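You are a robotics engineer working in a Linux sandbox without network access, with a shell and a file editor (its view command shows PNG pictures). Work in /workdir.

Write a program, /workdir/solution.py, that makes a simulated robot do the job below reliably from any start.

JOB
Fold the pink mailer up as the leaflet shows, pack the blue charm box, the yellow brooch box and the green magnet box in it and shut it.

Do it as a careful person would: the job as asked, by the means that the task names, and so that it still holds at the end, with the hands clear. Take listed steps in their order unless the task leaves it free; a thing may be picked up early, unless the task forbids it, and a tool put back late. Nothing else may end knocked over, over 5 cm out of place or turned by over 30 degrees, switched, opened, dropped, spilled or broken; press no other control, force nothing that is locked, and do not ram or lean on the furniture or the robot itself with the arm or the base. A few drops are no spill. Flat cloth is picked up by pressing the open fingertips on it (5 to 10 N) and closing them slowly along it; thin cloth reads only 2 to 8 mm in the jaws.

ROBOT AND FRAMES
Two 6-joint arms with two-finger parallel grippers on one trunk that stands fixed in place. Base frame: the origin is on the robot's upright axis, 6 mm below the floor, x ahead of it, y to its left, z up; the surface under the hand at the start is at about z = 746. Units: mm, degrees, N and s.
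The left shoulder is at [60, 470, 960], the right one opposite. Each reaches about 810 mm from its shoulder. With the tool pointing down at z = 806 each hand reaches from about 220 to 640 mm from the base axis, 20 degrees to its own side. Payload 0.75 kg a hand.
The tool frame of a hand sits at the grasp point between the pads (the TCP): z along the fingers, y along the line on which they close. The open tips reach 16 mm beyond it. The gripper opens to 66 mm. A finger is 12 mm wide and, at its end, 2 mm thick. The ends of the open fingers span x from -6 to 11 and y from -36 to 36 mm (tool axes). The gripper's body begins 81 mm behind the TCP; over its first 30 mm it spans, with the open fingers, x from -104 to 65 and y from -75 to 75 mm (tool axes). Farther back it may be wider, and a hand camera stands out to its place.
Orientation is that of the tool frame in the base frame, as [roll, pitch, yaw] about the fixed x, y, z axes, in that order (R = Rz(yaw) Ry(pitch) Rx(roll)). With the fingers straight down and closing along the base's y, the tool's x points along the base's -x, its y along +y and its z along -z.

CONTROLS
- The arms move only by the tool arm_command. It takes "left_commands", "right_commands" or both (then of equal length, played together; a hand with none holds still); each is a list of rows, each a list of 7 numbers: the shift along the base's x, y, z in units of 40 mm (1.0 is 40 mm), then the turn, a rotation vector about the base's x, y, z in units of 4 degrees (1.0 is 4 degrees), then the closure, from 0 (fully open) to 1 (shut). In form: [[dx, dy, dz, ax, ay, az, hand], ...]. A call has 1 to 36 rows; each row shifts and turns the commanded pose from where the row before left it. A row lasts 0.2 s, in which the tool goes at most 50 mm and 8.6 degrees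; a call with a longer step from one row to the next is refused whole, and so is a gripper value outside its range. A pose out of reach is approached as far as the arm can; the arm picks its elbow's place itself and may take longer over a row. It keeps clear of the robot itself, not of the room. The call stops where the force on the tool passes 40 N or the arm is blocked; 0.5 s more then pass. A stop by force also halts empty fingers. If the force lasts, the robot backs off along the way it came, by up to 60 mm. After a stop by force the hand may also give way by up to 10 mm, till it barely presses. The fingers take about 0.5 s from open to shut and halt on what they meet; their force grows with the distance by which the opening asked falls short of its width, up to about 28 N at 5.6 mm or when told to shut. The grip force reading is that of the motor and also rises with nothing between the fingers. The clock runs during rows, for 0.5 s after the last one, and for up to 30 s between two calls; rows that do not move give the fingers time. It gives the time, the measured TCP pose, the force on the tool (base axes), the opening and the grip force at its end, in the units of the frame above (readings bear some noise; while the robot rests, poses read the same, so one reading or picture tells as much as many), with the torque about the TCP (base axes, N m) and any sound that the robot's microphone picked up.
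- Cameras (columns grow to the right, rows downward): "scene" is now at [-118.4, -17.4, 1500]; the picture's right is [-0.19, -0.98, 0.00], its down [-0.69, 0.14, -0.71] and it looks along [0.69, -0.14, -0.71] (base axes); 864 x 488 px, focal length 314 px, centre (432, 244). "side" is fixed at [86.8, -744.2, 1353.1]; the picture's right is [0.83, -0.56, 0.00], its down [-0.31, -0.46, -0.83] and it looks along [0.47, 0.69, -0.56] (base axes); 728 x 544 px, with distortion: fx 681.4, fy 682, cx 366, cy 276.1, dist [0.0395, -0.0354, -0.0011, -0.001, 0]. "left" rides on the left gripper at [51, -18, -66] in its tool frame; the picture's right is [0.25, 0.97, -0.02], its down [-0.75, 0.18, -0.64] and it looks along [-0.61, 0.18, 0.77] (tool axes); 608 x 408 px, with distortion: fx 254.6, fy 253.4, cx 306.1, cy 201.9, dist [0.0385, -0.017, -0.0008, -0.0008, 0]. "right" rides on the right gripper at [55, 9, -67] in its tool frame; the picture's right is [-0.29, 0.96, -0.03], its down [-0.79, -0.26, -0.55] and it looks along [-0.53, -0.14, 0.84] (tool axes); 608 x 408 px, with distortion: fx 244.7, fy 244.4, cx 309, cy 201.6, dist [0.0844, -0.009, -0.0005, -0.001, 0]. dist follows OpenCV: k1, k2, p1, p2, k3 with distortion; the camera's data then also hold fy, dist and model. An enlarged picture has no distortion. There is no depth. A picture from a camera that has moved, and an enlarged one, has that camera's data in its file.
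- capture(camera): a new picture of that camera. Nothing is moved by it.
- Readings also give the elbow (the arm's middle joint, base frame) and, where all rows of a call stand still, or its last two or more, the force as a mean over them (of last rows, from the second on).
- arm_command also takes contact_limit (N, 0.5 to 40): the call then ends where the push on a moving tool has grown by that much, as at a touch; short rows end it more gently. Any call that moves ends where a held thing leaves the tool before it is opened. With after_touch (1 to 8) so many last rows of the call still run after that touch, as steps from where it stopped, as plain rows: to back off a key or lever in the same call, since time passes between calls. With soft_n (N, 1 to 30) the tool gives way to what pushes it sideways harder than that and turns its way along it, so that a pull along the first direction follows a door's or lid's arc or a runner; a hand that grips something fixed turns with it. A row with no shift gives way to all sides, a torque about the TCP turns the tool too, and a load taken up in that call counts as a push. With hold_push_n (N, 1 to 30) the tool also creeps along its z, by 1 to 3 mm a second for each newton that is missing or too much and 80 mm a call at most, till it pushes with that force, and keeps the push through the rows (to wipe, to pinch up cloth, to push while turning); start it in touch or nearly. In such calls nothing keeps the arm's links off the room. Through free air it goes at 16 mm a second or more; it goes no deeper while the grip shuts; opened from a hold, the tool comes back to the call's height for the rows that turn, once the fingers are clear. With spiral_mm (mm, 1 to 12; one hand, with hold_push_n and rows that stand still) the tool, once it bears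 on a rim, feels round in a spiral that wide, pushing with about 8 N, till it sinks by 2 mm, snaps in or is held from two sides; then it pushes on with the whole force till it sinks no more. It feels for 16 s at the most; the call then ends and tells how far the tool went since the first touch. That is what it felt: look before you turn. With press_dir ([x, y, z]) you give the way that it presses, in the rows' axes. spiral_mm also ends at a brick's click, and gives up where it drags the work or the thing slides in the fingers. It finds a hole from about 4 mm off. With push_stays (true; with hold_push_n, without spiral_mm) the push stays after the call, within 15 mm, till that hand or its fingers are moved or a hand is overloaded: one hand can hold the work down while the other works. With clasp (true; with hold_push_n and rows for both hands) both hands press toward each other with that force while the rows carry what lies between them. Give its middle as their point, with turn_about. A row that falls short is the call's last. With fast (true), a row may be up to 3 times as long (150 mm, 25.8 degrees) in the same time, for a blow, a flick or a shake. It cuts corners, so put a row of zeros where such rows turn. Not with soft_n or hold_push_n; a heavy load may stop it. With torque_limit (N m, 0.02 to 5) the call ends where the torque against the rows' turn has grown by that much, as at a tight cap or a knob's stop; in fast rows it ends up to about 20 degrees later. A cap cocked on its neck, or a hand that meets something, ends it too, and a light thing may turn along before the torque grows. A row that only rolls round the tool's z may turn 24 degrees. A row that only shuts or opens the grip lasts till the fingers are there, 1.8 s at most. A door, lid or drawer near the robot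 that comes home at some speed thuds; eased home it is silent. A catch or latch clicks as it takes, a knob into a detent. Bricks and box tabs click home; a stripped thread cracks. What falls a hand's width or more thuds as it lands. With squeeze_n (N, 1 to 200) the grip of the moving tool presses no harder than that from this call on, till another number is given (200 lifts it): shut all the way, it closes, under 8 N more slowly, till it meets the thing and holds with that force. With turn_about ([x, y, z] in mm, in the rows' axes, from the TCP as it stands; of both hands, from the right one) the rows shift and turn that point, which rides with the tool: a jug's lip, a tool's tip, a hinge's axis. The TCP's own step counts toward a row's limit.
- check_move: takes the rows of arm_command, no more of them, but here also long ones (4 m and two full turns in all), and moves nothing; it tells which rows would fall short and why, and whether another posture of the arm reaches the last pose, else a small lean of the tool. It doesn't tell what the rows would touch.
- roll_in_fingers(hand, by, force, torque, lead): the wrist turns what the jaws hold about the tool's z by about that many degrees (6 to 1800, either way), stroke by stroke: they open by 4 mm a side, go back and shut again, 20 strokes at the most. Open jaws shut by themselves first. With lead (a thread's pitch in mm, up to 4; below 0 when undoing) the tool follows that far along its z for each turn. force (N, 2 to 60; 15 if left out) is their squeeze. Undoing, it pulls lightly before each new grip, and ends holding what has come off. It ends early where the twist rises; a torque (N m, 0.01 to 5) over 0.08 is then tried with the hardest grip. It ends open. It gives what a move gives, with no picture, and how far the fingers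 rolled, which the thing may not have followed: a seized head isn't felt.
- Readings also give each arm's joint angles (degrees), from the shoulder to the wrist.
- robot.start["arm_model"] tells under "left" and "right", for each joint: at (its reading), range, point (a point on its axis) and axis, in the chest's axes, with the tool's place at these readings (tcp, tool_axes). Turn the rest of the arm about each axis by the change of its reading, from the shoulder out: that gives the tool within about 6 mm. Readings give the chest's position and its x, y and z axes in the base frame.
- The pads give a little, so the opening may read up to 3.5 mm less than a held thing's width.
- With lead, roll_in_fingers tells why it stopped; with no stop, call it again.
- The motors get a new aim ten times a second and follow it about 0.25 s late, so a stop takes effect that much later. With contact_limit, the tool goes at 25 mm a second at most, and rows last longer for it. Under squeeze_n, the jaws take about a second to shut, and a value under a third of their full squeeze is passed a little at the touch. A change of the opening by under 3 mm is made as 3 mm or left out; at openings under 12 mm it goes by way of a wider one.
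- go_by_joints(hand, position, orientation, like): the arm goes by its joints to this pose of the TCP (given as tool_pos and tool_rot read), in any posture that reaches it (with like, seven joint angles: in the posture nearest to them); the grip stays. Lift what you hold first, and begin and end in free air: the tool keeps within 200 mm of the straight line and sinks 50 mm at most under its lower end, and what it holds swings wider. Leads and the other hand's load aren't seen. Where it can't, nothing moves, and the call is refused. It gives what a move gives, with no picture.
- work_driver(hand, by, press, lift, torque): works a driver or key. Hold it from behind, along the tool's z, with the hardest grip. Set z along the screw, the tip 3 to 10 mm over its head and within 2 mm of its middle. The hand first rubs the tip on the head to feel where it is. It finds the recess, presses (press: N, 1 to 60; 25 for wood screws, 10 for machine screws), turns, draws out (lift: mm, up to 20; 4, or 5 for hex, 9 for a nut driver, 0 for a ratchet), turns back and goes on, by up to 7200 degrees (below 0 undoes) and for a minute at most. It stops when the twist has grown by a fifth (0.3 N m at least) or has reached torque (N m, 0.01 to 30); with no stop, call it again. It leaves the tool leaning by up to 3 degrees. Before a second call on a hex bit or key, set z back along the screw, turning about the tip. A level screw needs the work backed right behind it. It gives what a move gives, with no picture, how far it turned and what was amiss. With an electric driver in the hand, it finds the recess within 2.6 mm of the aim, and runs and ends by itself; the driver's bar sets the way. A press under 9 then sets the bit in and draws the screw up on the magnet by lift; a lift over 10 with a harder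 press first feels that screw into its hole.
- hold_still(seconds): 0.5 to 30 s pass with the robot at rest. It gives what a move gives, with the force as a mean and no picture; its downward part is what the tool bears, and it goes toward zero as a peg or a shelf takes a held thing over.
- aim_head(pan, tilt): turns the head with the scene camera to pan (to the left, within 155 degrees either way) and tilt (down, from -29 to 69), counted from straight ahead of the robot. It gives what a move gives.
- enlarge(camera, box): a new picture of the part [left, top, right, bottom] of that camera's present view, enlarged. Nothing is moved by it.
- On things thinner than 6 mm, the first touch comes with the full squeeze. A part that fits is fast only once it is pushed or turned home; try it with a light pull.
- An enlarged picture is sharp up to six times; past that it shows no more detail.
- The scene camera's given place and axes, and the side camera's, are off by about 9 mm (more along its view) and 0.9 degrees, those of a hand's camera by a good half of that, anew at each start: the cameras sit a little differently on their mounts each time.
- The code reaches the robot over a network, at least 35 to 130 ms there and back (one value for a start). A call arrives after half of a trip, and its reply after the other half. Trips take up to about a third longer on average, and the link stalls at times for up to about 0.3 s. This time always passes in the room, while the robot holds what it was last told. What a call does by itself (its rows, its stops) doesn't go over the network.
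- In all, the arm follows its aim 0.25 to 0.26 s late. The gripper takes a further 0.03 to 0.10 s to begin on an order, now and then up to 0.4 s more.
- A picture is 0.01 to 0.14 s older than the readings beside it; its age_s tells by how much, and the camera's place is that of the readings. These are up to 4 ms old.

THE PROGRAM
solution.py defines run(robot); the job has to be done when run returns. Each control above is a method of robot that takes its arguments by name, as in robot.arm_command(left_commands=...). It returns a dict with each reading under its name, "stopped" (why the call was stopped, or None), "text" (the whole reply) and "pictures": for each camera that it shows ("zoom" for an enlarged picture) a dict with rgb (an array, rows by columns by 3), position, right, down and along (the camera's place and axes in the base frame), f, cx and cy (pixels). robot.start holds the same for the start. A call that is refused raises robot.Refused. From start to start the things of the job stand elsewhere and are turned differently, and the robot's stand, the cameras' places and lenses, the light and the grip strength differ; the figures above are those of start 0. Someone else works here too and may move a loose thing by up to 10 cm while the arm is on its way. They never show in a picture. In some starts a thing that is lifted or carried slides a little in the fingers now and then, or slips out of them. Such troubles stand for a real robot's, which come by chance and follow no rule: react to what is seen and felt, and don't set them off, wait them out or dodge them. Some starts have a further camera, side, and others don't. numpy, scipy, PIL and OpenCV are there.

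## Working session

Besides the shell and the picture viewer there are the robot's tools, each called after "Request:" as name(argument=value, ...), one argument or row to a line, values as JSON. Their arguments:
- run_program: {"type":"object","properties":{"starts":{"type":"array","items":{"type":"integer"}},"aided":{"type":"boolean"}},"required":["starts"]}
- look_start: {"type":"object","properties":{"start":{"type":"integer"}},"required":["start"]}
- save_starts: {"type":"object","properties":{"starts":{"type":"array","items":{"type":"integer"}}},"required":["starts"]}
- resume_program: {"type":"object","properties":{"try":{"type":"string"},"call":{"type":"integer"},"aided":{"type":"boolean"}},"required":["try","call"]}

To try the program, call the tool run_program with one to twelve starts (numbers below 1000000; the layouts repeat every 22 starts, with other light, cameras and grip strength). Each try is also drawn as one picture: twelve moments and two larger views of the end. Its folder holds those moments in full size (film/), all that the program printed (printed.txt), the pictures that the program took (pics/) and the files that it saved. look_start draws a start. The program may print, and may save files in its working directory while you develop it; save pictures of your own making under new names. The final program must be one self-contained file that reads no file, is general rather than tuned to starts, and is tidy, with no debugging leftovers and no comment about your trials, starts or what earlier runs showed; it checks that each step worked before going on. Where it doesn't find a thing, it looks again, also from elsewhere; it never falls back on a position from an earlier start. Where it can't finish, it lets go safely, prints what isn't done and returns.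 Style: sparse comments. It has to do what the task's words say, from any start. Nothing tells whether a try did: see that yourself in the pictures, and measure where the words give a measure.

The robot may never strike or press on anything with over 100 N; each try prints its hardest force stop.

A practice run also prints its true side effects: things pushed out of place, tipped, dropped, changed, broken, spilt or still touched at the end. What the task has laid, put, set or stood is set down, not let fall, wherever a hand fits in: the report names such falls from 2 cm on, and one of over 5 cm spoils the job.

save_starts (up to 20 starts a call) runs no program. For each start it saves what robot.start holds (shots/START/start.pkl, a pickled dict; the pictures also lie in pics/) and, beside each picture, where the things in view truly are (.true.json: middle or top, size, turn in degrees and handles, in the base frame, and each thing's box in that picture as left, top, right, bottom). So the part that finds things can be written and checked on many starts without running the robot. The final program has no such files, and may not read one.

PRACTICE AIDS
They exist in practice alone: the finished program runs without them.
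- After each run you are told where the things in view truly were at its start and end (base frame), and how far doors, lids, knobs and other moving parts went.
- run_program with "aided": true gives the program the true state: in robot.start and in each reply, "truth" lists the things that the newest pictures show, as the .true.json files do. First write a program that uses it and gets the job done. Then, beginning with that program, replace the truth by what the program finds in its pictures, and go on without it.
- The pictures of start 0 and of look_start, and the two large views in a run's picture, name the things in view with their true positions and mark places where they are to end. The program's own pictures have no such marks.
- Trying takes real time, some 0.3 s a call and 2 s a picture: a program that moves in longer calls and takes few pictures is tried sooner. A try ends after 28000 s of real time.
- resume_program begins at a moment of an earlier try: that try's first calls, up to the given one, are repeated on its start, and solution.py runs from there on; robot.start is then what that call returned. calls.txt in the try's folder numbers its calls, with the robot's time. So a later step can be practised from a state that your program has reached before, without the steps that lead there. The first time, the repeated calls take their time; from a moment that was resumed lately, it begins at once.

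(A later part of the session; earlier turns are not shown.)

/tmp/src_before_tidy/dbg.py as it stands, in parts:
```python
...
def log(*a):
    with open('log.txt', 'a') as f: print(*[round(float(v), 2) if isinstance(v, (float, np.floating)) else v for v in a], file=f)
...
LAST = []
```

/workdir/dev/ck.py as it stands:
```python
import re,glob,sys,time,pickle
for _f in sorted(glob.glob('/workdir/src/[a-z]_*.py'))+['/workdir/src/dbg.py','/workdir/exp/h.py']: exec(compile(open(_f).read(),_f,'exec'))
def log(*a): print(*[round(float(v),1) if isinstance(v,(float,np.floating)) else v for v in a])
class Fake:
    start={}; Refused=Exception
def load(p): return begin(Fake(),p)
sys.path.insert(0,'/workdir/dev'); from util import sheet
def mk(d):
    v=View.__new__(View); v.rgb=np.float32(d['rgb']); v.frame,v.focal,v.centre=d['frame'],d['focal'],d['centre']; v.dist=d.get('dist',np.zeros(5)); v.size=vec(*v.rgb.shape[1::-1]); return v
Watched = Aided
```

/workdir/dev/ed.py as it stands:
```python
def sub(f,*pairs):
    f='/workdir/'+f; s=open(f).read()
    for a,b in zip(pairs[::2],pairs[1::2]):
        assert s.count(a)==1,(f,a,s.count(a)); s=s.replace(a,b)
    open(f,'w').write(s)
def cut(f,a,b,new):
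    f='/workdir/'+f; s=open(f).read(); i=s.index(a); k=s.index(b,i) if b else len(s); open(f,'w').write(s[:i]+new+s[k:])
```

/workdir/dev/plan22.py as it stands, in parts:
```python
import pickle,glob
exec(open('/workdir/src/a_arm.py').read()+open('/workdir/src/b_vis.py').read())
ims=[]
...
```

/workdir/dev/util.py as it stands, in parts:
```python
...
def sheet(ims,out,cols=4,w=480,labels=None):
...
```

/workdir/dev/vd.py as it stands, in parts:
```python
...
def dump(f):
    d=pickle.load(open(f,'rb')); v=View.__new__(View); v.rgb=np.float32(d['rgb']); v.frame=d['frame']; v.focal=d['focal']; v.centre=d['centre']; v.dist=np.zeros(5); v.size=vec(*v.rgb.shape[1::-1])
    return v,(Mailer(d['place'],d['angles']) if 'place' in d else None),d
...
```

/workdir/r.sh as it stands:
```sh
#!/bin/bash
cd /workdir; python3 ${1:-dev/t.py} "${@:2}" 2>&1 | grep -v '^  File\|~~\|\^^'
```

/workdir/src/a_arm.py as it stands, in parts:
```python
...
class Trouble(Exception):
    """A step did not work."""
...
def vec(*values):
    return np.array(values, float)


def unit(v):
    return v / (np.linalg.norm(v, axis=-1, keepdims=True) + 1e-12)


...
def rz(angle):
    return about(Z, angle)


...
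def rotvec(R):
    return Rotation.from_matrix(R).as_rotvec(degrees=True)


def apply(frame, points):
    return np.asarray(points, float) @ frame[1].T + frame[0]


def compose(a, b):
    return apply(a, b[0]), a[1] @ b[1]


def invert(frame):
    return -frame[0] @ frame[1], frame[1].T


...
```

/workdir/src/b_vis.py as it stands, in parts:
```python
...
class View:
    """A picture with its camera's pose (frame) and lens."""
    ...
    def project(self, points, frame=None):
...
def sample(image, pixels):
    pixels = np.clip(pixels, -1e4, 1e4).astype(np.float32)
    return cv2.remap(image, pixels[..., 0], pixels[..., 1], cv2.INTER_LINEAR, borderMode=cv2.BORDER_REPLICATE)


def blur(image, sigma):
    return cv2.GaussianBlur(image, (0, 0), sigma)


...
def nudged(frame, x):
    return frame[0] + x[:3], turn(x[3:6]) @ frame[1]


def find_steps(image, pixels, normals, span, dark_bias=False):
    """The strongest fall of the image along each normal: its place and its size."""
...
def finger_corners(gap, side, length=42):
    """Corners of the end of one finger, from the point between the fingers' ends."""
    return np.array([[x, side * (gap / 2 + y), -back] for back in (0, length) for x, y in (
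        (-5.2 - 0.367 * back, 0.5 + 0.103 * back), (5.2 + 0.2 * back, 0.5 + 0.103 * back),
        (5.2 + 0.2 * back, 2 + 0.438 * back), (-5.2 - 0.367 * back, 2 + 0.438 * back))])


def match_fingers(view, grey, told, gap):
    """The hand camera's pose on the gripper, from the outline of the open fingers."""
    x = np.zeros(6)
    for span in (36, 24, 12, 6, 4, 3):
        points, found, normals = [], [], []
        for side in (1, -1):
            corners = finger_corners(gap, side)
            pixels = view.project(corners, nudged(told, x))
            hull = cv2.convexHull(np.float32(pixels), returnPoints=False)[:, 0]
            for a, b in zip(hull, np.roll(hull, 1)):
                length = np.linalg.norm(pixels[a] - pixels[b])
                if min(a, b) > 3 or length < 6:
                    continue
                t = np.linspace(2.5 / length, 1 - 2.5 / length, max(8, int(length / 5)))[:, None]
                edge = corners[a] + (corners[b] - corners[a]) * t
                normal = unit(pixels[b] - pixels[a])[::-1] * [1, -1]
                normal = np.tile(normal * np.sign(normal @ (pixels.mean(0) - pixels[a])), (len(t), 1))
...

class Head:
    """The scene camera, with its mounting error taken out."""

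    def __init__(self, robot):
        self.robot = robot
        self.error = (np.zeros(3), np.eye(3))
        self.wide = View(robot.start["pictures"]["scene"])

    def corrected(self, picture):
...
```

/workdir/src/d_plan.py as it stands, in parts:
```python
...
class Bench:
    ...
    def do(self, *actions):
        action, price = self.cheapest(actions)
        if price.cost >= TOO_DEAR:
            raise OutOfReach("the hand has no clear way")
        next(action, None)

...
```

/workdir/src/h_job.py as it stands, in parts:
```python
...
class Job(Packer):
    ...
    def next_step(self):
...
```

Request:
resume_program(
  try="108_start104",
  call=66,
  aided=true,
)

```text
start 104: the program ran to its end; ended at 444 s after 134 calls; force stops 0; side effects: mailer left inner is still touched; picture: runs/113_start104/film.png
truly, at the start (base frame, mm): pink mailer middle [368.0, -335.0, 744.0], turned -84.0 degrees; blue charm box middle [423.0, -22.0, 756.0], turned -24.0 degrees; pink mailer inside top [372.0, -334.0, 745.0], turned -84.0 degrees; yellow brooch box middle [522.0, -44.0, 756.0], turned -103.0 degrees; green magnet box middle [360.0, 38.0, 756.0], turned 50.0 degrees; white order tray middle [437.0, -4.0, 749.0], turned -113.0 degrees; pink mailer left inner wall middle [347.0, -142.0, 744.0], turned to 0.0 degrees (shut 90.0, open 0.0); pink mailer front wall middle [281.0, -344.0, 744.0], turned to 0.0 degrees (shut 90.0, open 0.0); pink mailer right front ear middle [294.0, -458.0, 744.0], turned to -0.0 degrees (shut 90.0, open 0.0); pink mailer right outer wall middle [382.0, -459.0, 744.0], turned to -0.0 degrees (shut 90.0, open 0.0); pink mailer left wall top middle [351.0, -176.0, 744.0], turned to 0.0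 degrees (shut 90.0, open 0.0); pink mailer right wall top middle [385.0, -494.0, 744.0], turned to 0.0 degrees (shut 90.0, open 0.0); pink mailer back wall middle [456.0, -325.0, 744.0], turned to -0.0 degrees (shut 90.0, open 0.0); pink mailer right back ear middle [467.0, -440.0, 744.0], turned to 0.0 degrees (shut 90.0, open 0.0); pink mailer right inner wall middle [389.0, -528.0, 744.0], turned to 0.0 degrees (shut 90.0, open 0.0); pink mailer left outer wall middle [355.0, -210.0, 744.0], turned to -0.0 degrees (shut 90.0, open 0.0)
truly, at the end (base frame, mm): pink mailer middle [389.0, -339.0, 744.0], turned -71.0 degrees; blue charm box middle [423.0, -22.0, 756.0], turned -24.0 degrees; pink mailer inside top [392.0, -338.0, 745.0], turned -71.0 degrees; yellow brooch box middle [522.0, -44.0, 756.0], turned -103.0 degrees; green magnet box middle [360.0, 38.0, 756.0], turned 50.0 degrees; pink mailer left inner wall middle [325.0, -156.0, 744.0], turned to 0.4 degrees (shut 90.0, open 0.0); pink mailer left wall top middle [336.0, -188.0, 744.0], turned to -0.3 degrees (shut 90.0, open 0.0); pink mailer left outer wall middle [348.0, -221.0, 744.0], turned to -0.0 degrees (shut 90.0, open 0.0); pink mailer left front ear middle [269.0, -259.0, 746.0], turned to 0.1 degrees (shut 90.0, open 0.0); pink mailer left back ear middle [433.0, -202.0, 744.0], turned to 0.5 degrees (shut 90.0, open 0.0); white order tray middle [437.0, -4.0, 749.0], turned -113.0 degrees; pink mailer left lid wing middle [519.0, -183.0, 744.0], turned to 0.5 degrees (shut 90.0, open 0.0); pink mailer front wall middle [306.0, -368.0, 746.0], turned to 4.3 degrees (shut 90.0, open 0.0); pink mailer back wall middle [472.0, -310.0, 744.0], turned to -0.0 degrees (shut 90.0, open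 0.0); pink mailer lid middle [553.0, -282.0, 744.0], turned to 0.0 degrees (shut 90.0, open 0.0); pink mailer right inner wall middle [452.0, -523.0, 744.0], turned to 0.1 degrees (shut 90.0, open 0.0)
truly, parts that move: pink mailer left inner wall turns from 90 (shut) to 0 (open) degrees: 0 at the start, 0 to 1 on the way, 0.4 at the end; pink mailer front wall turns from 90 (shut) to 0 (open) degrees: 0 at the start, -0.1 to 20.9 on the way, 4.3 at the end; pink mailer right front ear turns from 90 (shut) to 0 (open) degrees: -0 at the start, -0.2 to 5.2 on the way, -0.2 at the end; pink mailer right outer wall turns from 90 (shut) to 0 (open) degrees: -0 at the start, -2 to 0.7 on the way, 0 at the end; pink mailer left wall top turns from 90 (shut) to 0 (open) degrees: 0 at the start, -0.5 to 1.1 on the way, -0.3 at the end; pink mailer right wall top turns from 90 (shut) to 0 (open) degrees: 0 at the start, 0 to 0.8 on the way, 0.2 at the end; pink mailer back wall turns from 90 (shut) to 0 (open) degrees: -0 at the start, -0 to -0 on the way, -0 at the end; pink mailer right back ear turns from 90 (shut) to 0 (open) degrees: 0 at the start, 0 to 0.1 on the way, 0.1 at the end
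```

Request:
resume_program(
  try="108_start103",
  call=155,
  aided=true,
)

```text
start 103: the program ran to its end; ended at 548 s after 84 calls; force stops 0; side effects: mailer left inner is still touched; picture: runs/114_start103/film.png
truly, at the start (base frame, mm): pink mailer middle [469.0, -234.0, 747.0], turned -113.0 degrees; blue charm box middle [454.0, 153.0, 759.0], turned -159.0 degrees; pink mailer inside top [473.0, -235.0, 749.0], turned -113.0 degrees; yellow brooch box middle [463.0, 219.0, 759.0], turned -158.0 degrees; green magnet box middle [421.0, 80.0, 759.0], turned 20.0 degrees; white order tray middle [446.0, 155.0, 752.0], turned 173.0 degrees; pink mailer front wall middle [388.0, -200.0, 747.0], turned to 0.0 degrees (shut 90.0, open 0.0); pink mailer right front ear middle [345.0, -306.0, 747.0], turned to -0.0 degrees (shut 90.0, open 0.0); pink mailer left front ear middle [434.0, -94.0, 747.0], turned to -0.0 degrees (shut 90.0, open 0.0); pink mailer right outer wall middle [421.0, -349.0, 747.0], turned to -0.0 degrees (shut 90.0, open 0.0); pink mailer right wall top middle [407.0, -381.0, 747.0], turned to 0.0 degrees (shut 90.0, open 0.0); pink mailer right inner wall middle [394.0, -413.0, 747.0], turned to 0.0 degrees (shut 90.0, open 0.0); pink mailer left inner wall middle [545.0, -55.0, 747.0], turned to 0.0 degrees (shut 90.0, open 0.0); pink mailer back wall middle [550.0, -268.0, 747.0], turned to -0.0 degrees (shut 90.0, open 0.0); pink mailer left outer wall middle [518.0, -118.0, 747.0], turned to -0.0 degrees (shut 90.0, open 0.0); apple doll arm middle [613.0, 222.0, 767.0], turned -96.0 degrees
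truly, at the end (base frame, mm): pink mailer middle [442.0, -232.0, 747.0], turned -107.0 degrees; blue charm box middle [454.0, 153.0, 759.0], turned -159.0 degrees; pink mailer inside top [446.0, -233.0, 749.0], turned -107.0 degrees; yellow brooch box middle [463.0, 219.0, 759.0], turned -158.0 degrees; green magnet box middle [421.0, 80.0, 759.0], turned 20.0 degrees; pink mailer left inner wall middle [500.0, -47.0, 747.0], turned to 0.2 degrees (shut 90.0, open 0.0); pink mailer left wall top middle [489.0, -79.0, 747.0], turned to -0.1 degrees (shut 90.0, open 0.0); pink mailer left outer wall middle [479.0, -113.0, 747.0], turned to -0.0 degrees (shut 90.0, open 0.0); pink mailer left front ear middle [416.0, -104.0, 777.0], turned to -10.8 degrees (shut 90.0, open 0.0); pink mailer left back ear middle [559.0, -148.0, 748.0], turned to 1.3 degrees (shut 90.0, open 0.0); white order tray middle [446.0, 155.0, 752.0], turned 173.0 degrees; pink mailer left lid wing middle [640.0, -183.0, 748.0], turned to 1.2 degrees (shut 90.0, open 0.0); pink mailer front wall middle [386.0, -215.0, 779.0], turned to 87.4 degrees (shut 90.0, open 0.0); pink mailer back wall middle [526.0, -258.0, 747.0], turned to -0.0 degrees (shut 90.0, open 0.0); pink mailer lid middle [608.0, -284.0, 747.0], turned to -0.0 degrees (shut 90.0, open 0.0); red hat flower middle [687.0, 162.0, 764.0], turned -96.0 degrees
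truly, parts that move: pink mailer front wall turns from 90 (shut) to 0 (open) degrees: 0 at the start, 0 to 87.5 on the way, 87.4 at the end; pink mailer right front ear turns from 90 (shut) to 0 (open) degrees: -0 at the start, -0 to -0 on the way, -0 at the end; pink mailer left front ear turns from 90 (shut) to 0 (open) degrees: -0 at the start, -10.8 to -0 on the way, -10.8 at the end; pink mailer right outer wall turns from 90 (shut) to 0 (open) degrees: -0 at the start, -0 to 0.1 on the way, 0 at the end; pink mailer right wall top turns from 90 (shut) to 0 (open) degrees: 0 at the start, 0 to 0 on the way, 0 at the end; pink mailer right inner wall turns from 90 (shut) to 0 (open) degrees: 0 at the start, 0 to 0 on the way, 0 at the end; pink mailer left inner wall turns from 90 (shut) to 0 (open) degrees: 0 at the start, 0 to 0.2 on the way, 0.2 at the end; pink mailer back wall turns from 90 (shut) to 0 (open) degrees: -0 at the start, -0 to -0 on the way, -0 at the end
```

```bash
cd /workdir; for r in $(ls -d runs/*_start10[34] | tail -2); do cut -c1-170 $r/log.txt | sed 's/^ *//' ; done
```

```text
OK   {'low': 0.2} -0.0 2.7 -60.4 62.2 | 1.0/61.9/8/0.1 6.4/61.6/19/0.0 11.5/61.4/18/0.3 17.0/61.1/18/0.3
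M0 [-6.9 -8.8  0. ]
c99 204s/85 (392,-331) y18 Lfe=2 Lbe=-3 Li=-2 Rfe=2 Ri=3
OK   {'sq': 14} 0.5 1.5 -59.9 60.4 | 2.4/60.2/9/-0.5 7.3/60.0/13/-0.4 12.7/59.8/12/-0.6 17.7/59.6/12/-0.5
c132 283s/177 (393,-332) y18 Lfe=2 Lbe=-3 Li=-2 Rfe=2 Ri=4 [Lbe is 0]
OK   {'sq': 10} 0.3 3.1 -59.0 61.1 | 3.9/61.0/8/-2.3 8.7/60.8/8/-2.1 14.2/60.5/10/-1.9 19.4/60.2/8/-1.9
c167 365s/279 (395,-332) y19 Lfe=2 Lbe=-3 Li=-2 Rfe=2 Rbe=-2 Ri=3 [Lbe is 0]
OK   {'sq': 7, 'sq0': 7} 0.5 3.4 -58.3 60.7 | 5.3/60.4/5/-4.0 10.6/60.2/5/-4.1 15.7/60.0/7/-3.8 20.9/59.8/6/-3.4
c200 444s/399 (395,-331) y19 F=4 Lfe=2 Lbe=-3 Lt=2 Li=-2 Rfe=2 Rbe=-2 Ri=3 [Lbe is 0]
OK   {'low': 0.2} -0.1 0.1 -62.2 61.4 | 1.3/61.2/9/-0.2 7.6/60.7/17/-0.2 13.9/59.0/14/-0.5 19.5/58.8/14/-0.1
M0 [ -5.9 -15.7   0. ]
c176 395s/72 (445,-215) y-17 B=2 lid=-2 Lfe=-13 Lt=-3 Rfe=-10 Rw=5
OK   {'sq': 14} 0.4 0.6 -62.9 62.6 | 4.7/62.4/8/-2.4 11.1/62.2/15/-2.5 17.6/61.9/14/-2.4 23.8/61.2/12/-2.7
c197 446s/138 (446,-216) y-17 B=2 lid=-2 Lfe=-13 Lt=-3 Rfe=-10 Rw=5
OK   {'sq': 10} 0.6 0.5 -61.6 61.2 | 5.9/61.2/9/-3.7 12.3/61.0/9/-3.8 18.4/60.5/9/-4.0 24.6/60.0/9/-3.8
c218 497s/201 (447,-216) y-17 B=2 lid=-2 Lfe=-13 Lt=-3 Rfe=-10 Rw=5
OK   {'sq': 7, 'sq0': 7} 0.9 0.5 -62.2 61.7 | 6.3/61.4/7/-4.1 12.5/61.2/7/-3.9 19.0/60.7/6/-4.0 25.0/60.5/5/-3.7
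c239 548s/261 (448,-216) y-17 B=2 lid=-2 Lfe=-13 Lt=-3 Rfe=-10 Rw=5
```

```bash
cd /workdir && cat > /tmp/p.py <<'EOF'
import re,glob,collections,sys
R=collections.defaultdict(list)
for f in sorted(sum((glob.glob(f'runs/{p}_start*/log.txt') for p in sys.argv[1:]),[])):
    step=None; L=open(f).read().split('\n')
    for i,l in enumerate(L):
        if l.startswith('> '): step=l
        m=re.match(r"\s+gripped (\S+) (\S+) \[\s*(\S+)\s+(\S+)\s*\] (\S+) \[\s*(\S+)\s+(\S+)\s*\]",l)
        if m: g=list(map(float,m.groups()))
        m=re.match(r"\s+rocked (\S+) (\S+)",l)
        if m:
            nxt=next((x for x in L[i:] if x.startswith(('> ','TROUBLE could'))),'')
            ok=not(nxt==step or 'could' in nxt)
            R[step[12:14]].append((round(g[3]-g[0],1),round(g[6]-g[3],1),'+' if float(m[2])>5 else 'o' if ok else '-'))
for k,v in R.items():
    for c,n in ((0,'tip-table'),(1,'card-tip')):
        D=collections.defaultdict(str)
        for e in v: D[e[c]]+=e[2]
        print(k,n,*[f"{a}{''.join(sorted(D[a]))}" for a in sorted(D)])
EOF
python3 /tmp/p.py 090 097 098 108
```

```text
fr tip-table -0.2+ 0.1+- 0.2+-- 0.3++++oo 0.4+++++++-- 0.5+++---o 0.6++++++o 0.7+++++-----o 0.8+- 0.9+-- 1.0++ 1.1- 1.2-
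fr card-tip 0.7- 1.1- 1.2- 1.3-- 1.5++- 1.6++ 1.7++-o 1.8+++ 1.9+++oo 2.0++-o 2.1+++--- 2.2+++++++----- 2.3+++- 2.4++++-o 2.8+
li tip-table 0.1++o 0.2o 0.3++ooo 0.4++++++ooooo 0.5++-ooooo 0.6++--oo 0.7++++ 0.8++ 0.9+--- 1.0oo 1.1+ 1.2++ 1.3o 1.5o
li card-tip 1.2o 1.5+++o 1.6o 1.7++ 1.8+ooo 1.9++++oo 2.0+++o 2.1++++-oo 2.2++oooo 2.3+ooo 2.4+++---oo 2.5+-o 2.8-
ri tip-table 0.2+ 0.3+ 0.4+++ 0.5+++++ 0.6+++++++oo 0.7+++++++++ 0.8+++++o 0.9++++o 1.0++ 1.1+ 1.3+
ri card-tip 1.2+ 1.6++++o 1.7++++ 1.8++++++++ 1.9+++++++oo 2.0+++++++ 2.1++++++ 2.2++ 2.6o
le tip-table 0.1+ 0.3++ 0.4++++++++ 0.5++++++++++ 0.6+++++ 0.7++o 0.8++ 0.9+ 1.1++ 1.2++o 1.4+
le card-tip 1.0+ 1.1+ 1.3o 1.4+++ 1.5+ 1.9++ 2.0+++++o 2.1++++++ 2.2++++++++ 2.3+++++++ 2.4++
```

```bash
cd /workdir && cat > dev/t.py <<'EOF'
from sim import *
class Got(Exception): pass
for f in sorted(sum((glob.glob(f'/workdir/runs/{p}_start*/log.txt') for p in ('097','098','108')),[])):
    L=open(f).read().split('\n'); out=[]; c=step=None
    for i,l in enumerate(L):
        if m:=re.match(r'\s+(c\d+) ',l): c=m[1]
        if l.startswith('> '): step=l
        if (m:=re.match(r"\s+rocked (\S+) (\S+)",l)) and ('front' in step or '103' in f) and len(out)<3:
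            nxt=next((x for x in L[i:] if x.startswith(('> ','TROUBLE could'))),'')
            res='+' if float(m[2])>5 else '-' if nxt==step or 'could' in nxt else 'o'
            j=load(f.split('/')[3]+'/'+c)
            def ap(arm,way): raise Got(way)
            j.approach=ap
            try: j.do(*j.next_step().actions)
            except Got as g:
                w=g.args[0]; z=w.R[:,2]@j.mailer.place[1]; x=w.R[:,0]@j.mailer.place[1]; v=apply(invert(j.mailer.place),w.p)[1]
                out.append(f"{res}s{np.sign(v):.0f},x{np.sign(x[1]):.0f},{-np.degrees(x[2])*np.sign(x[1])*np.sign(v):.0f}")
            except Trouble: pass
    print(f.split('/')[3][9:],*out,end=' | ')
EOF
./r.sh | grep -v plan | tr '\n' ' ' | cut -c1-3000; ./r.sh | sed 's/   plan.*//' | tr -d '\n'
```

```text
98 +s-1,x-1,-0 |  
73 | 74 | 75 +s-1,x-1,0 | 76 +s-1,x-1,0 | 77 +s-1,x-1,-3 | 80 | 82 os-1,x-1,-3 | 84 +s-1,x-1,-0 | 85 -s-1,x-1,0 +s-1,x-1,0 | 89 -s-1,x-1,-15 +s-1,x-1,0 | 90 +s-1,x-1,-3 | 91 -s1,x1,-3 +s1,x1,-3 | 100 -s-1,x-1,3 -s-1,x-1,0 -s-1,x-1,-0 | 101 +s-1,x-1,-0 | 75 +s-1,x-1,0 | 77 +s-1,x-1,-3 | 80 +s-1,x-1,0 | 84 -s-1,x-1,-0 +s-1,x-1,-0 | 88 +s-1,x-1,0 | 89 -s-1,x-1,-20 +s-1,x-1,0 | 92 -s1,x1,-3 +s1,x1,0 | 93 +s1,x1,-3 | 94 +s-1,x-1,-3 | 103 +s1,x1,-6 -s-1,x1,-6 -s-1,x1,-6 | 104 -s-1,x-1,3 -s-1,x-1,3 -s-1,x-1,3 | 105 +s-1,x-1,0 | 107 +s-1,x-1,-0 | 108 os1,x1,-3 | 109 os1,x1,-3 | 112 +s-1,x-1,-3 | 114 | 115 os1,x1,-9 | 95 -s-1,x-1,-3 +s-1,x-1,-3 | 96 -s1,x1,-9 | 98 +s-1,x-1,-0 | 
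```

```bash
cd /workdir && ls runs/108_start103/pics | grep right.png | head -20 | tr '\n' ' '; cat runs/108_start103/pics/$(ls runs/108_start103/pics | grep right.json | sed -n 2p) | tr -d ' \n' | cut -c1-600; grep -h "^cal" runs/{090,097,098,108}*/log.txt | sed 's/.*\[//; s/\]//' | awk '{m=0; for(i=13;i<=18;i++){v=$i<0?-$i:$i; if(v>m)m=v}; printf "%s ", m}'
```

```text
000_right.png 011_right.png 013_right.png 016_right.png 018_right.png 021_right.png 026_right.png 028_right.png 031_right.png 033_right.png 047_right.png 049_right.png 052_right.png 054_right.png 057_right.png 062_right.png 064_right.png 067_right.png 069_right.png {"position":[370.3,-292.4,923.2],"right":[-0.3263,0.9453,-0.0033],"down":[0.5281,0.1852,0.8288],"along":[0.784,0.2686,-0.5596],"f":227.6,"cx":291.7,"cy":206.8,"fy":228.0,"dist":[0.1,-0.0189,0.0007,-0.0012,0],"model":"radial","age_s":0.044}
0.7 0.3 0.6 0.2 0.6 0.2 1.1 0.2 0.5 0.4 1. 0.2 0.8 0.2 1.1 0.4 0.5 0.2 1. 0.2 0.4 0.3 0.3 0.2 0.6 0.2 0.6 0.2 0.7 0.4 0.5 0.2 0.2 0.2 0.7 0.2 0.8 0.3 0.9 0.2 0.6 0.2 0.6 0.2 1. 0.3 0.3 0.2 0.3 0.2 6.4 0.3 0.8 0.3 0.4 0.2 0.7 0.2 0.9 0.1 0.5 0.2 0.6 0.2 3.3 0.3 0.5 0.2 0.9 0.3 1.7 0.2 1. 0.2 0.6 0.2 0.8 2.4 0.8 0.2 0.6 0.2 0.8 0.8 0.3 0.5 0.2 0.9 0.3 0.7 0.3 0.8 0.2 1.1 0.2 
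```

```bash
cd /workdir && cat > dev/fm.py <<'EOF'
from ck import *
import json
def shots(run,name):
    L=open(f'/workdir/runs/{run}/calls.txt').read().split('\n'); out=[]
    for f in sorted(glob.glob(f'/workdir/runs/{run}/pics/*_{name}.png'),key=lambda f:int(f.split('/')[-1].split('_')[0]))[:10]:
        d=json.load(open(f[:-3]+'json')); d['rgb']=np.array(Image.open(f).convert('RGB')); out.append(View(d))
    return out
def overlay(view,grey,frames,gap=65.9):
    k=3; im=cv2.resize(np.uint8(np.clip(np.dstack([grey]*3)*1.6,0,255)),None,fx=k,fy=k,interpolation=cv2.INTER_CUBIC); P=[]
    for fr,col in zip(frames,((255,0,0),(0,255,0))):
        for s in (1,-1):
            px=(view.project(finger_corners(gap,s),fr)+.5)*k-.5; P.append(px); cv2.polylines(im,[np.int32(cv2.convexHull(np.float32(px))*16)],True,col,1,cv2.LINE_AA,4)
    P=np.concatenate(P); a,b=np.maximum(np.int_(P.min(0))-40,0),np.int_(P.max(0))+20
    return im[a[1]:b[1],a[0]:b[0]]
EOF
cat > dev/t.py <<'EOF'
from fm import *
ims=[]
for f in sorted(sum((glob.glob(f'/workdir/runs/{p}_start*/log.txt') for p in ('090','097','098','108')),[])):
    for l in open(f):
        if l.startswith('cal'):
            x=np.array(l.split('[')[-1].strip(']\n').split(),float)
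            if abs(x[12:]).max()>1.2:
                run=f.split('/')[3]; name=l.split()[1]; print(run,l[:70],x[12:])
                c=sorted(glob.glob(f'/workdir/runs/{run}/c*.pkl'),key=lambda p:int(p.split('/c')[-1][:-4]))[-1]
                j=load(run+'/'+c.split('/')[-1][:-4]); S=shots(run,name)[1:]
                grey=blur(np.mean([s.rgb.mean(2) for s in S],0),.5); ims.append(overlay(S[0],grey,[getattr(j,name).mount]))
sheet(ims,'/tmp/a.png',2,750)
EOF
./r.sh
```

```text
098_start101 cal right 9 [1.1 0.8 1.7 1.3 0.9 1.1 2.4 1.4 2. ] [-9.5 -1.1 -7.6 -0.1 [ 1.1  1.1 -6.3 -4.8  6.4 -0.1]
098_start92 cal right 9 [0.8 1.1 1.5 0.8 1.4 0.6 1.2 0.7 1.1] [10.3 -3.2  7.7  0.1 [-0.3  1.9 -3.3  1.9  0.8 -0.1]
108_start103 cal right 9 [0.7 1.1 2.  1.1 1.1 0.9 1.1 0.6 1.1] [-1.1 11.4 -5.5 -0.3 [-1.3  1.4 -1.4  1.7  0.9 -0. ]
108_start107 cal left 9 [0.9 0.6 1.4 1.1 0.7 0.9 0.7 1.4 1.4] [-0.7  0.2 -0.4  0.3  [ 0.8 -2.4 -0.1 -0.6 -0.1  0. ]
```

View /tmp/a.png

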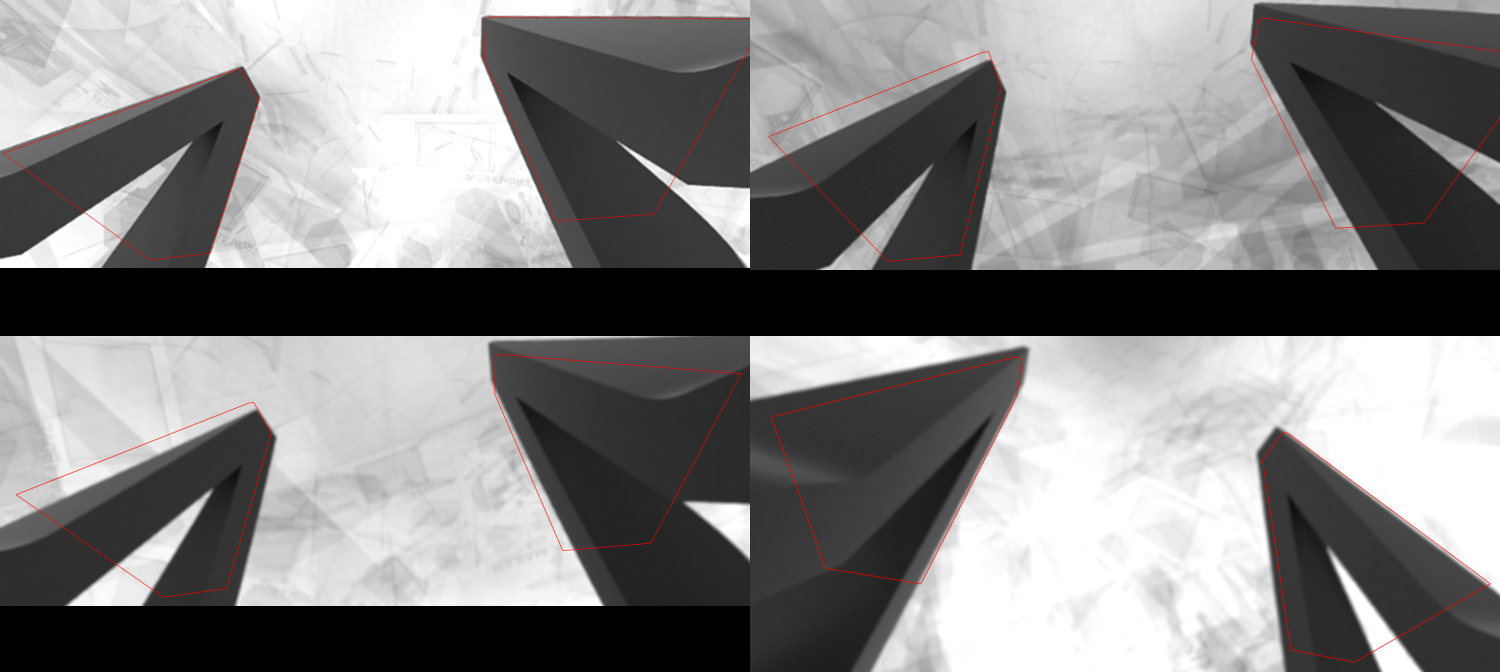

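```bash
cd /workdir && cat > /tmp/e.py <<'EOF'
import sys; sys.path.insert(0,'dev')
from ed import *
cut('src/b_vis.py','def match_fingers(','class Head:','''def finger_edges(view, frame, gap):
    """Points on the outline of the fingers' ends, and its inward normals in the picture."""
    points, normals = [], []
    for side in (1, -1):
        corners = finger_corners(gap, side)
        pixels = view.project(corners, frame)
        hull = cv2.convexHull(np.float32(pixels), returnPoints=False)[:, 0]
        for a, b in zip(hull, np.roll(hull, 1)):
            length = np.linalg.norm(pixels[a] - pixels[b])
            if min(a, b) < 4 and length > 6:
                t = np.linspace(2.5 / length, 1 - 2.5 / length, max(8, int(length / 5)))[:, None]
                normal = unit(pixels[b] - pixels[a])[::-1] * [1, -1]
                points.extend(corners[a] + (corners[b] - corners[a]) * t)
                normals.extend([normal * np.sign(normal @ (pixels.mean(0) - pixels[a]))] * len(t))
    return np.array(points), np.array(normals)


def match_fingers(view, grey, told, gap):
    """The hand camera's pose on the gripper, from the outline of the open fingers."""
    points, inward = finger_edges(view, told, gap)
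    shifts = 1.5 * np.mgrid[-12:13, -12:13, -12:13].reshape(3, -1).T
    pixels, level = view.project(points - shifts[:, None], told), np.log(blur(grey, 1.5) + 10)
    contrast = sample(level, pixels - 3 * inward) - sample(level, pixels + 3 * inward)
    x = np.r_[shifts[np.minimum(contrast, 0.7).mean(1).argmax()], 0, 0, 0]
    for span in (8, 5, 4, 3):
        points, inward = finger_edges(view, nudged(told, x), gap)
        found, size = find_steps(grey, view.project(points, nudged(told, x)), inward, span, True)

        def misses(x):
            off = ((view.project(points, nudged(told, x)) - found) * inward).sum(1)
            return np.r_[off[size > 8], x * vec(1, 1, 1, 12, 12, 12) * span / 24]

        fit = least_squares(misses, x, loss="soft_l1", f_scale=span / 6)
        x = fit.x
    LAST[:] = [np.sum(np.abs(fit.fun[:-6]) < 1) / len(points)]
    if np.sum(np.abs(fit.fun[:-6]) < 1) < 0.8 * len(points):
        raise Trouble("the fingers are not where the hand camera should see them")
    return nudged(told, x)


''')
EOF
python3 /tmp/e.py; cat > dev/t.py <<'EOF'
from fm import *
import ck
s=open('/tmp/src_before_tidy/b_vis.py').read(); G=dict(vars(ck)); exec(s[s.index('def match_fingers('):s.index('class Head:')],G); old=G['match_fingers']
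rng=np.random.default_rng(1); Q=[]; bad={'old':0,'new':0}; n=0; D=[]
for f in sorted(sum((glob.glob(f'/workdir/runs/{p}_start*/log.txt') for p in ('097','098','108')),[])):
    run=f.split('/')[3]
    c=sorted(glob.glob(f'/workdir/runs/{run}/c*.pkl'),key=lambda p:int(p.split('/c')[-1][:-4]))[-1]
    j=load(run+'/'+c.split('/')[-1][:-4])
    for name in ('left','right'):
        m0=getattr(j,name).mount
        if m0 is None: continue
        S=shots(run,name)[1:]; grey=blur(np.mean([s.rgb.mean(2) for s in S],0),.5)
        try: ref=match_fingers(S[0],grey,m0,65.9)
        except Trouble: print(run,name,'fail',ck.LAST); continue
        Q.append(ck.LAST[0]); D.append(np.linalg.norm(ref[0]-m0[0]))
        for k in range(3):
            told=nudged(ref,rng.normal(size=6)*[4.5,4.5,4.5,.5,.5,.5]); n+=1
            for tag,fn in (('old',old),('new',match_fingers)):
                try: e=np.linalg.norm(fn(S[0],grey,told,65.9)[0]-ref[0])
                except Trouble: e=9
                bad[tag]+=e>0.7
                if e>0.7 and tag=='new': print(run,name,round(e,1),told[0]-ref[0],ck.LAST)
print(n,bad,np.sort(Q)[:8]*100,np.sort(D)[-8:])
EOF
time ./r.sh
```

```text
098_start77 right 9 [-2.39  0.35 -0.75] [np.float64(0.7348484848484849)]
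098_start92 right fail [np.float64(0.6622516556291391)]
108_start103 right fail [np.float64(0.6666666666666666)]
108_start107 left 7.7 [-5.14  2.7  -3.94] [np.float64(1.0)]
108_start107 left 7.7 [-1.46 -5.39 -0.63] [np.float64(1.0)]
108_start109 left 9 [ 4.92  4.3  -1.09] [np.float64(0.75)]
204 {'old': np.int64(10), 'new': np.int64(4)} [84.21 91.13 91.62 91.92 93.78 93.78 94.02 94.92] [0.93 0.93 0.94 0.95 0.96 1.   2.25 3.57]
real	1m21.847s
user	1m11.270s
sys	0m10.117s
```

```bash
cd /workdir && cat > dev/t.py <<'EOF'
from fm import *
import ck
rng=np.random.default_rng(1); DS=[]
for f in sorted(sum((glob.glob(f'/workdir/runs/{p}_start*/log.txt') for p in ('089','090','097','098','108')),[])):
    run=f.split('/')[3]
    try:
        c=sorted(glob.glob(f'/workdir/runs/{run}/c*.pkl'),key=lambda p:int(p.split('/c')[-1][:-4]))[-1]
        j=load(run+'/'+c.split('/')[-1][:-4])
    except Exception: continue
    for name in ('left','right'):
        m0=getattr(j,name).mount
        if m0 is None: continue
        S=shots(run,name)[1:]; grey=blur(np.mean([s.rgb.mean(2) for s in S],0),.5); best=(0,None)
        for roll in (0,3,-3,6,-6):
            try: ref=match_fingers(S[0],grey,compose((0*X,rz(roll)),m0),65.9)
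            except Trouble: continue
            p,n=finger_edges(S[0],ref,65.9); px=S[0].view.project(p,ref)[None]; L=np.log(grey+10)
            best=max(best,((sample(L,px-2*n)-sample(L,px+2*n)).mean(),ref),key=lambda e:e[0])
        DS.append((run,name,S[0],grey,best[1]))
        d=rotvec(best[1][1]@m0[1].T)
        if abs(d).max()>1: print(run,name,round(best[0],2),d,best[1][0]-m0[0])
pickle.dump([(a,b,{k:v for k,v in c.__dict__.items() if k!='rgb'},d,e) for a,b,c,d,e in DS],open('/tmp/fm.pkl','wb'))
EOF
./r.sh; cat > dev/t.py <<'EOF'
from fm import *
import ck
rng=np.random.default_rng(1); n=0; Q=[]; E=[]
for run,name,d,grey,ref in pickle.load(open('/tmp/fm.pkl','rb')):
    v=View.__new__(View); v.__dict__.update(d)
    for k in range(4):
        told=nudged(ref,rng.normal(size=6)*[4.5,4.5,4.5,.5,.5,.5]); n+=1
        try: e=np.linalg.norm(match_fingers(v,grey,told,65.9)[0]-ref[0])
        except Trouble: e=99
        if e>0.7: print(run,name,round(e,1),told[0]-ref[0],np.array(ck.LAST[0])*100,'coarse',told[0]+ck.X0[:3]-ref[0])
        else: Q.append(ck.LAST[0]); E.append(e)
print(n,np.sort(Q)[:8]*100,np.percentile(E,[50,90,99]))
EOF
sed -i 's/^    for span in (8, 5, 4, 3):/    LAST[:] = []; globals()["X0"] = x\n&/' src/b_vis.py; ./r.sh
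```

```text
Traceback (most recent call last):
AttributeError: 'View' object has no attribute 'view'
Traceback (most recent call last):
FileNotFoundError: [Errno 2] No such file or directory: '/tmp/fm.pkl'
```

```bash
cd /workdir && cp dev/t.py dev/t_fm.py && cat > dev/t.py <<'EOF'
from fm import *
import ck
rng=np.random.default_rng(1); DS=[]
for f in sorted(sum((glob.glob(f'/workdir/runs/{p}_start*/log.txt') for p in ('089','090','097','098','108')),[])):
    run=f.split('/')[3]
    try:
        c=sorted(glob.glob(f'/workdir/runs/{run}/c*.pkl'),key=lambda p:int(p.split('/c')[-1][:-4]))[-1]
        j=load(run+'/'+c.split('/')[-1][:-4])
    except Exception: continue
    for name in ('left','right'):
        m0=getattr(j,name).mount
        if m0 is None: continue
        S=shots(run,name)[1:]; grey=blur(np.mean([s.rgb.mean(2) for s in S],0),.5); best=(0,None)
        for roll in (0,3,-3,6,-6):
            try: ref=match_fingers(S[0],grey,compose((0*X,rz(roll)),m0),65.9)
            except Trouble: continue
            p,n=finger_edges(S[0],ref,65.9); px=S[0].project(p,ref)[None]; L=np.log(grey+10)
            best=max(best,((sample(L,px-2*n)-sample(L,px+2*n)).mean(),ref),key=lambda e:e[0])
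            if roll==0 and np.linalg.norm(ref[0]-m0[0])<1.2: break
        DS.append((run,name,S[0],grey,best[1]))
        d=rotvec(best[1][1]@m0[1].T)
        if abs(d).max()>1.3: print(run,name,round(best[0],2),d,best[1][0]-m0[0])
pickle.dump([(a,b,{k:v for k,v in c.__dict__.items() if k!='rgb'},d,e) for a,b,c,d,e in DS],open('/tmp/fm.pkl','wb'))
EOF
./r.sh; cp dev/t_fm.py dev/t.py; ./r.sh
```

```text
098_start92 right 0.88 [0.16 0.03 5.23] [-0.27  4.47 -1.74]
108_start103 right 0.9 [0.29 0.04 5.17] [-1.89  4.69 -1.27]
108_start107 left 0.99 [-0.26  0.19 -2.23] [-0.52 -2.91 -4.38]
090_start66 right 9.1 [-2.39  0.35 -0.75] 87.5 coarse [-2.39 -4.15  8.25]
090_start72 left 0.9 [-0.32 -8.   -1.66] 100.0 coarse [-0.32 -3.5   1.34]
097_start75 left 99 [ 2.71  0.27 -5.38] 74.19354838709677 coarse [ 2.71  1.77 -8.38]
097_start91 left 99 [ 5.81 -4.57  1.59] 64.23841059602648 coarse [  2.81   4.43 -10.41]
098_start75 left 99 [-1.47  6.7   0.03] 65.94202898550725 coarse [  3.03   2.2  -10.47]
098_start88 right 99 [ 3.77  1.42 -5.6 ] 67.22222222222223 coarse [ 2.27  2.92 -5.6 ]
464 [91.13 91.13 91.13 91.62 91.62 91.62 91.62 91.92] [0.08 0.2  0.4 ]
```

```bash
cd /workdir && cat > /tmp/e.py <<'EOF'
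import sys; sys.path.insert(0,'dev')
from ed import *
cut('src/b_vis.py','    shifts = 1.5 * np.mgrid','    LAST[:] = []','''    x = np.zeros(6)
    for step in (1.5, 0.6):
        shifts = x[:3] + step * np.mgrid[-12:13, -12:13, -12:13].reshape(3, -1).T
        pixels, level = view.project(points - shifts[:, None], told), blur(np.log(grey + 10), 2 * step)
        contrast = sample(level, pixels - 4 * step * inward) - sample(level, pixels + 4 * step * inward)
        x[:3] = shifts[contrast.mean(1).argmax()]
''')
EOF
python3 /tmp/e.py; sed -i 's/range(4)/range(6)/' dev/t.py; ./r.sh
```

```text
089_start57 right 7.5 [ 2.22  0.73 -4.19] 85.5072463768116 coarse [-1.98 -1.67  6.01]
089_start62 right 9.3 [-2.39  0.35 -0.75] 85.80645161290322 coarse [-2.09 -2.95  6.75]
090_start68 right 7.6 [-5.14  2.7  -3.94] 86.80555555555556 coarse [-1.84 -3.6   5.66]
090_start72 left 0.8 [-7.76 -7.21  9.75] 100.0 coarse [-0.26 -1.81 -0.45]
090_start78 left 6.3 [ 2.34 -2.45 -2.42] 85.60606060606061 coarse [-0.96  3.85  4.18]
090_start78 right 7.6 [ 0.82 -4.34  7.8 ] 86.48648648648648 coarse [-1.88 -3.74  6.6 ]
090_start83 right 7.6 [1.75 5.7  9.75] 86.01398601398601 coarse [-2.45 -1.5   5.85]
090_start87 left 99 [-1.14 -1.88 -0.81] 63.507109004739334 coarse [-1.44  4.12  7.89]
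098_start88 left 10.6 [-2.09  4.72 -0.5 ] 86.33093525179856 coarse [-2.09  4.72  6.7 ]
098_start93 right 9.9 [-5.48  0.87 -0.89] 84.57142857142857 coarse [-2.48 -2.13  6.31]
108_start104 right 99 [ 1.79 -1.59 -7.78] 77.05882352941177 coarse [-2.11 -1.89  6.92]
108_start109 left 99 [-4.2   1.05 -2.61] 69.01408450704226 coarse [-0.6  -0.45  2.49]
108_start109 left 99 [-4.18  1.59 10.42] 75.15151515151514 coarse [ 2.72  1.29 -6.68]
108_start114 left 8.3 [ 2.76  7.54 -1.14] 85.5072463768116 coarse [-1.44  3.94  6.06]
108_start95 right 99 [-2.46  6.41 -3.72] 71.69811320754717 coarse [ 1.44  2.21 -5.22]
696 [91.13 91.13 91.13 91.13 91.13 91.13 91.62 91.62] [0.07 0.22 0.42]
```

```bash
cd /workdir && sed -i 's|1 - 2.5 / length, max(8, int(length / 5)))|1 - 2.5 / length, 16)|; s/< 0.8 \* len(points)/< 0.85 * len(points)/' src/b_vis.py && sed -i 's/if min(a, b) < 4 and length > 6:/if min(a, b) < 4 and length > 8:/' src/b_vis.py && ./r.sh
```

```text
090_start72 left 0.9 [-7.76 -7.21  9.75] 100.0 coarse [-0.26 -1.81 -0.45]
696 [94.79 94.79 94.79 94.79 94.79 94.79 94.79 94.79] [0.19 0.32 0.45]
```

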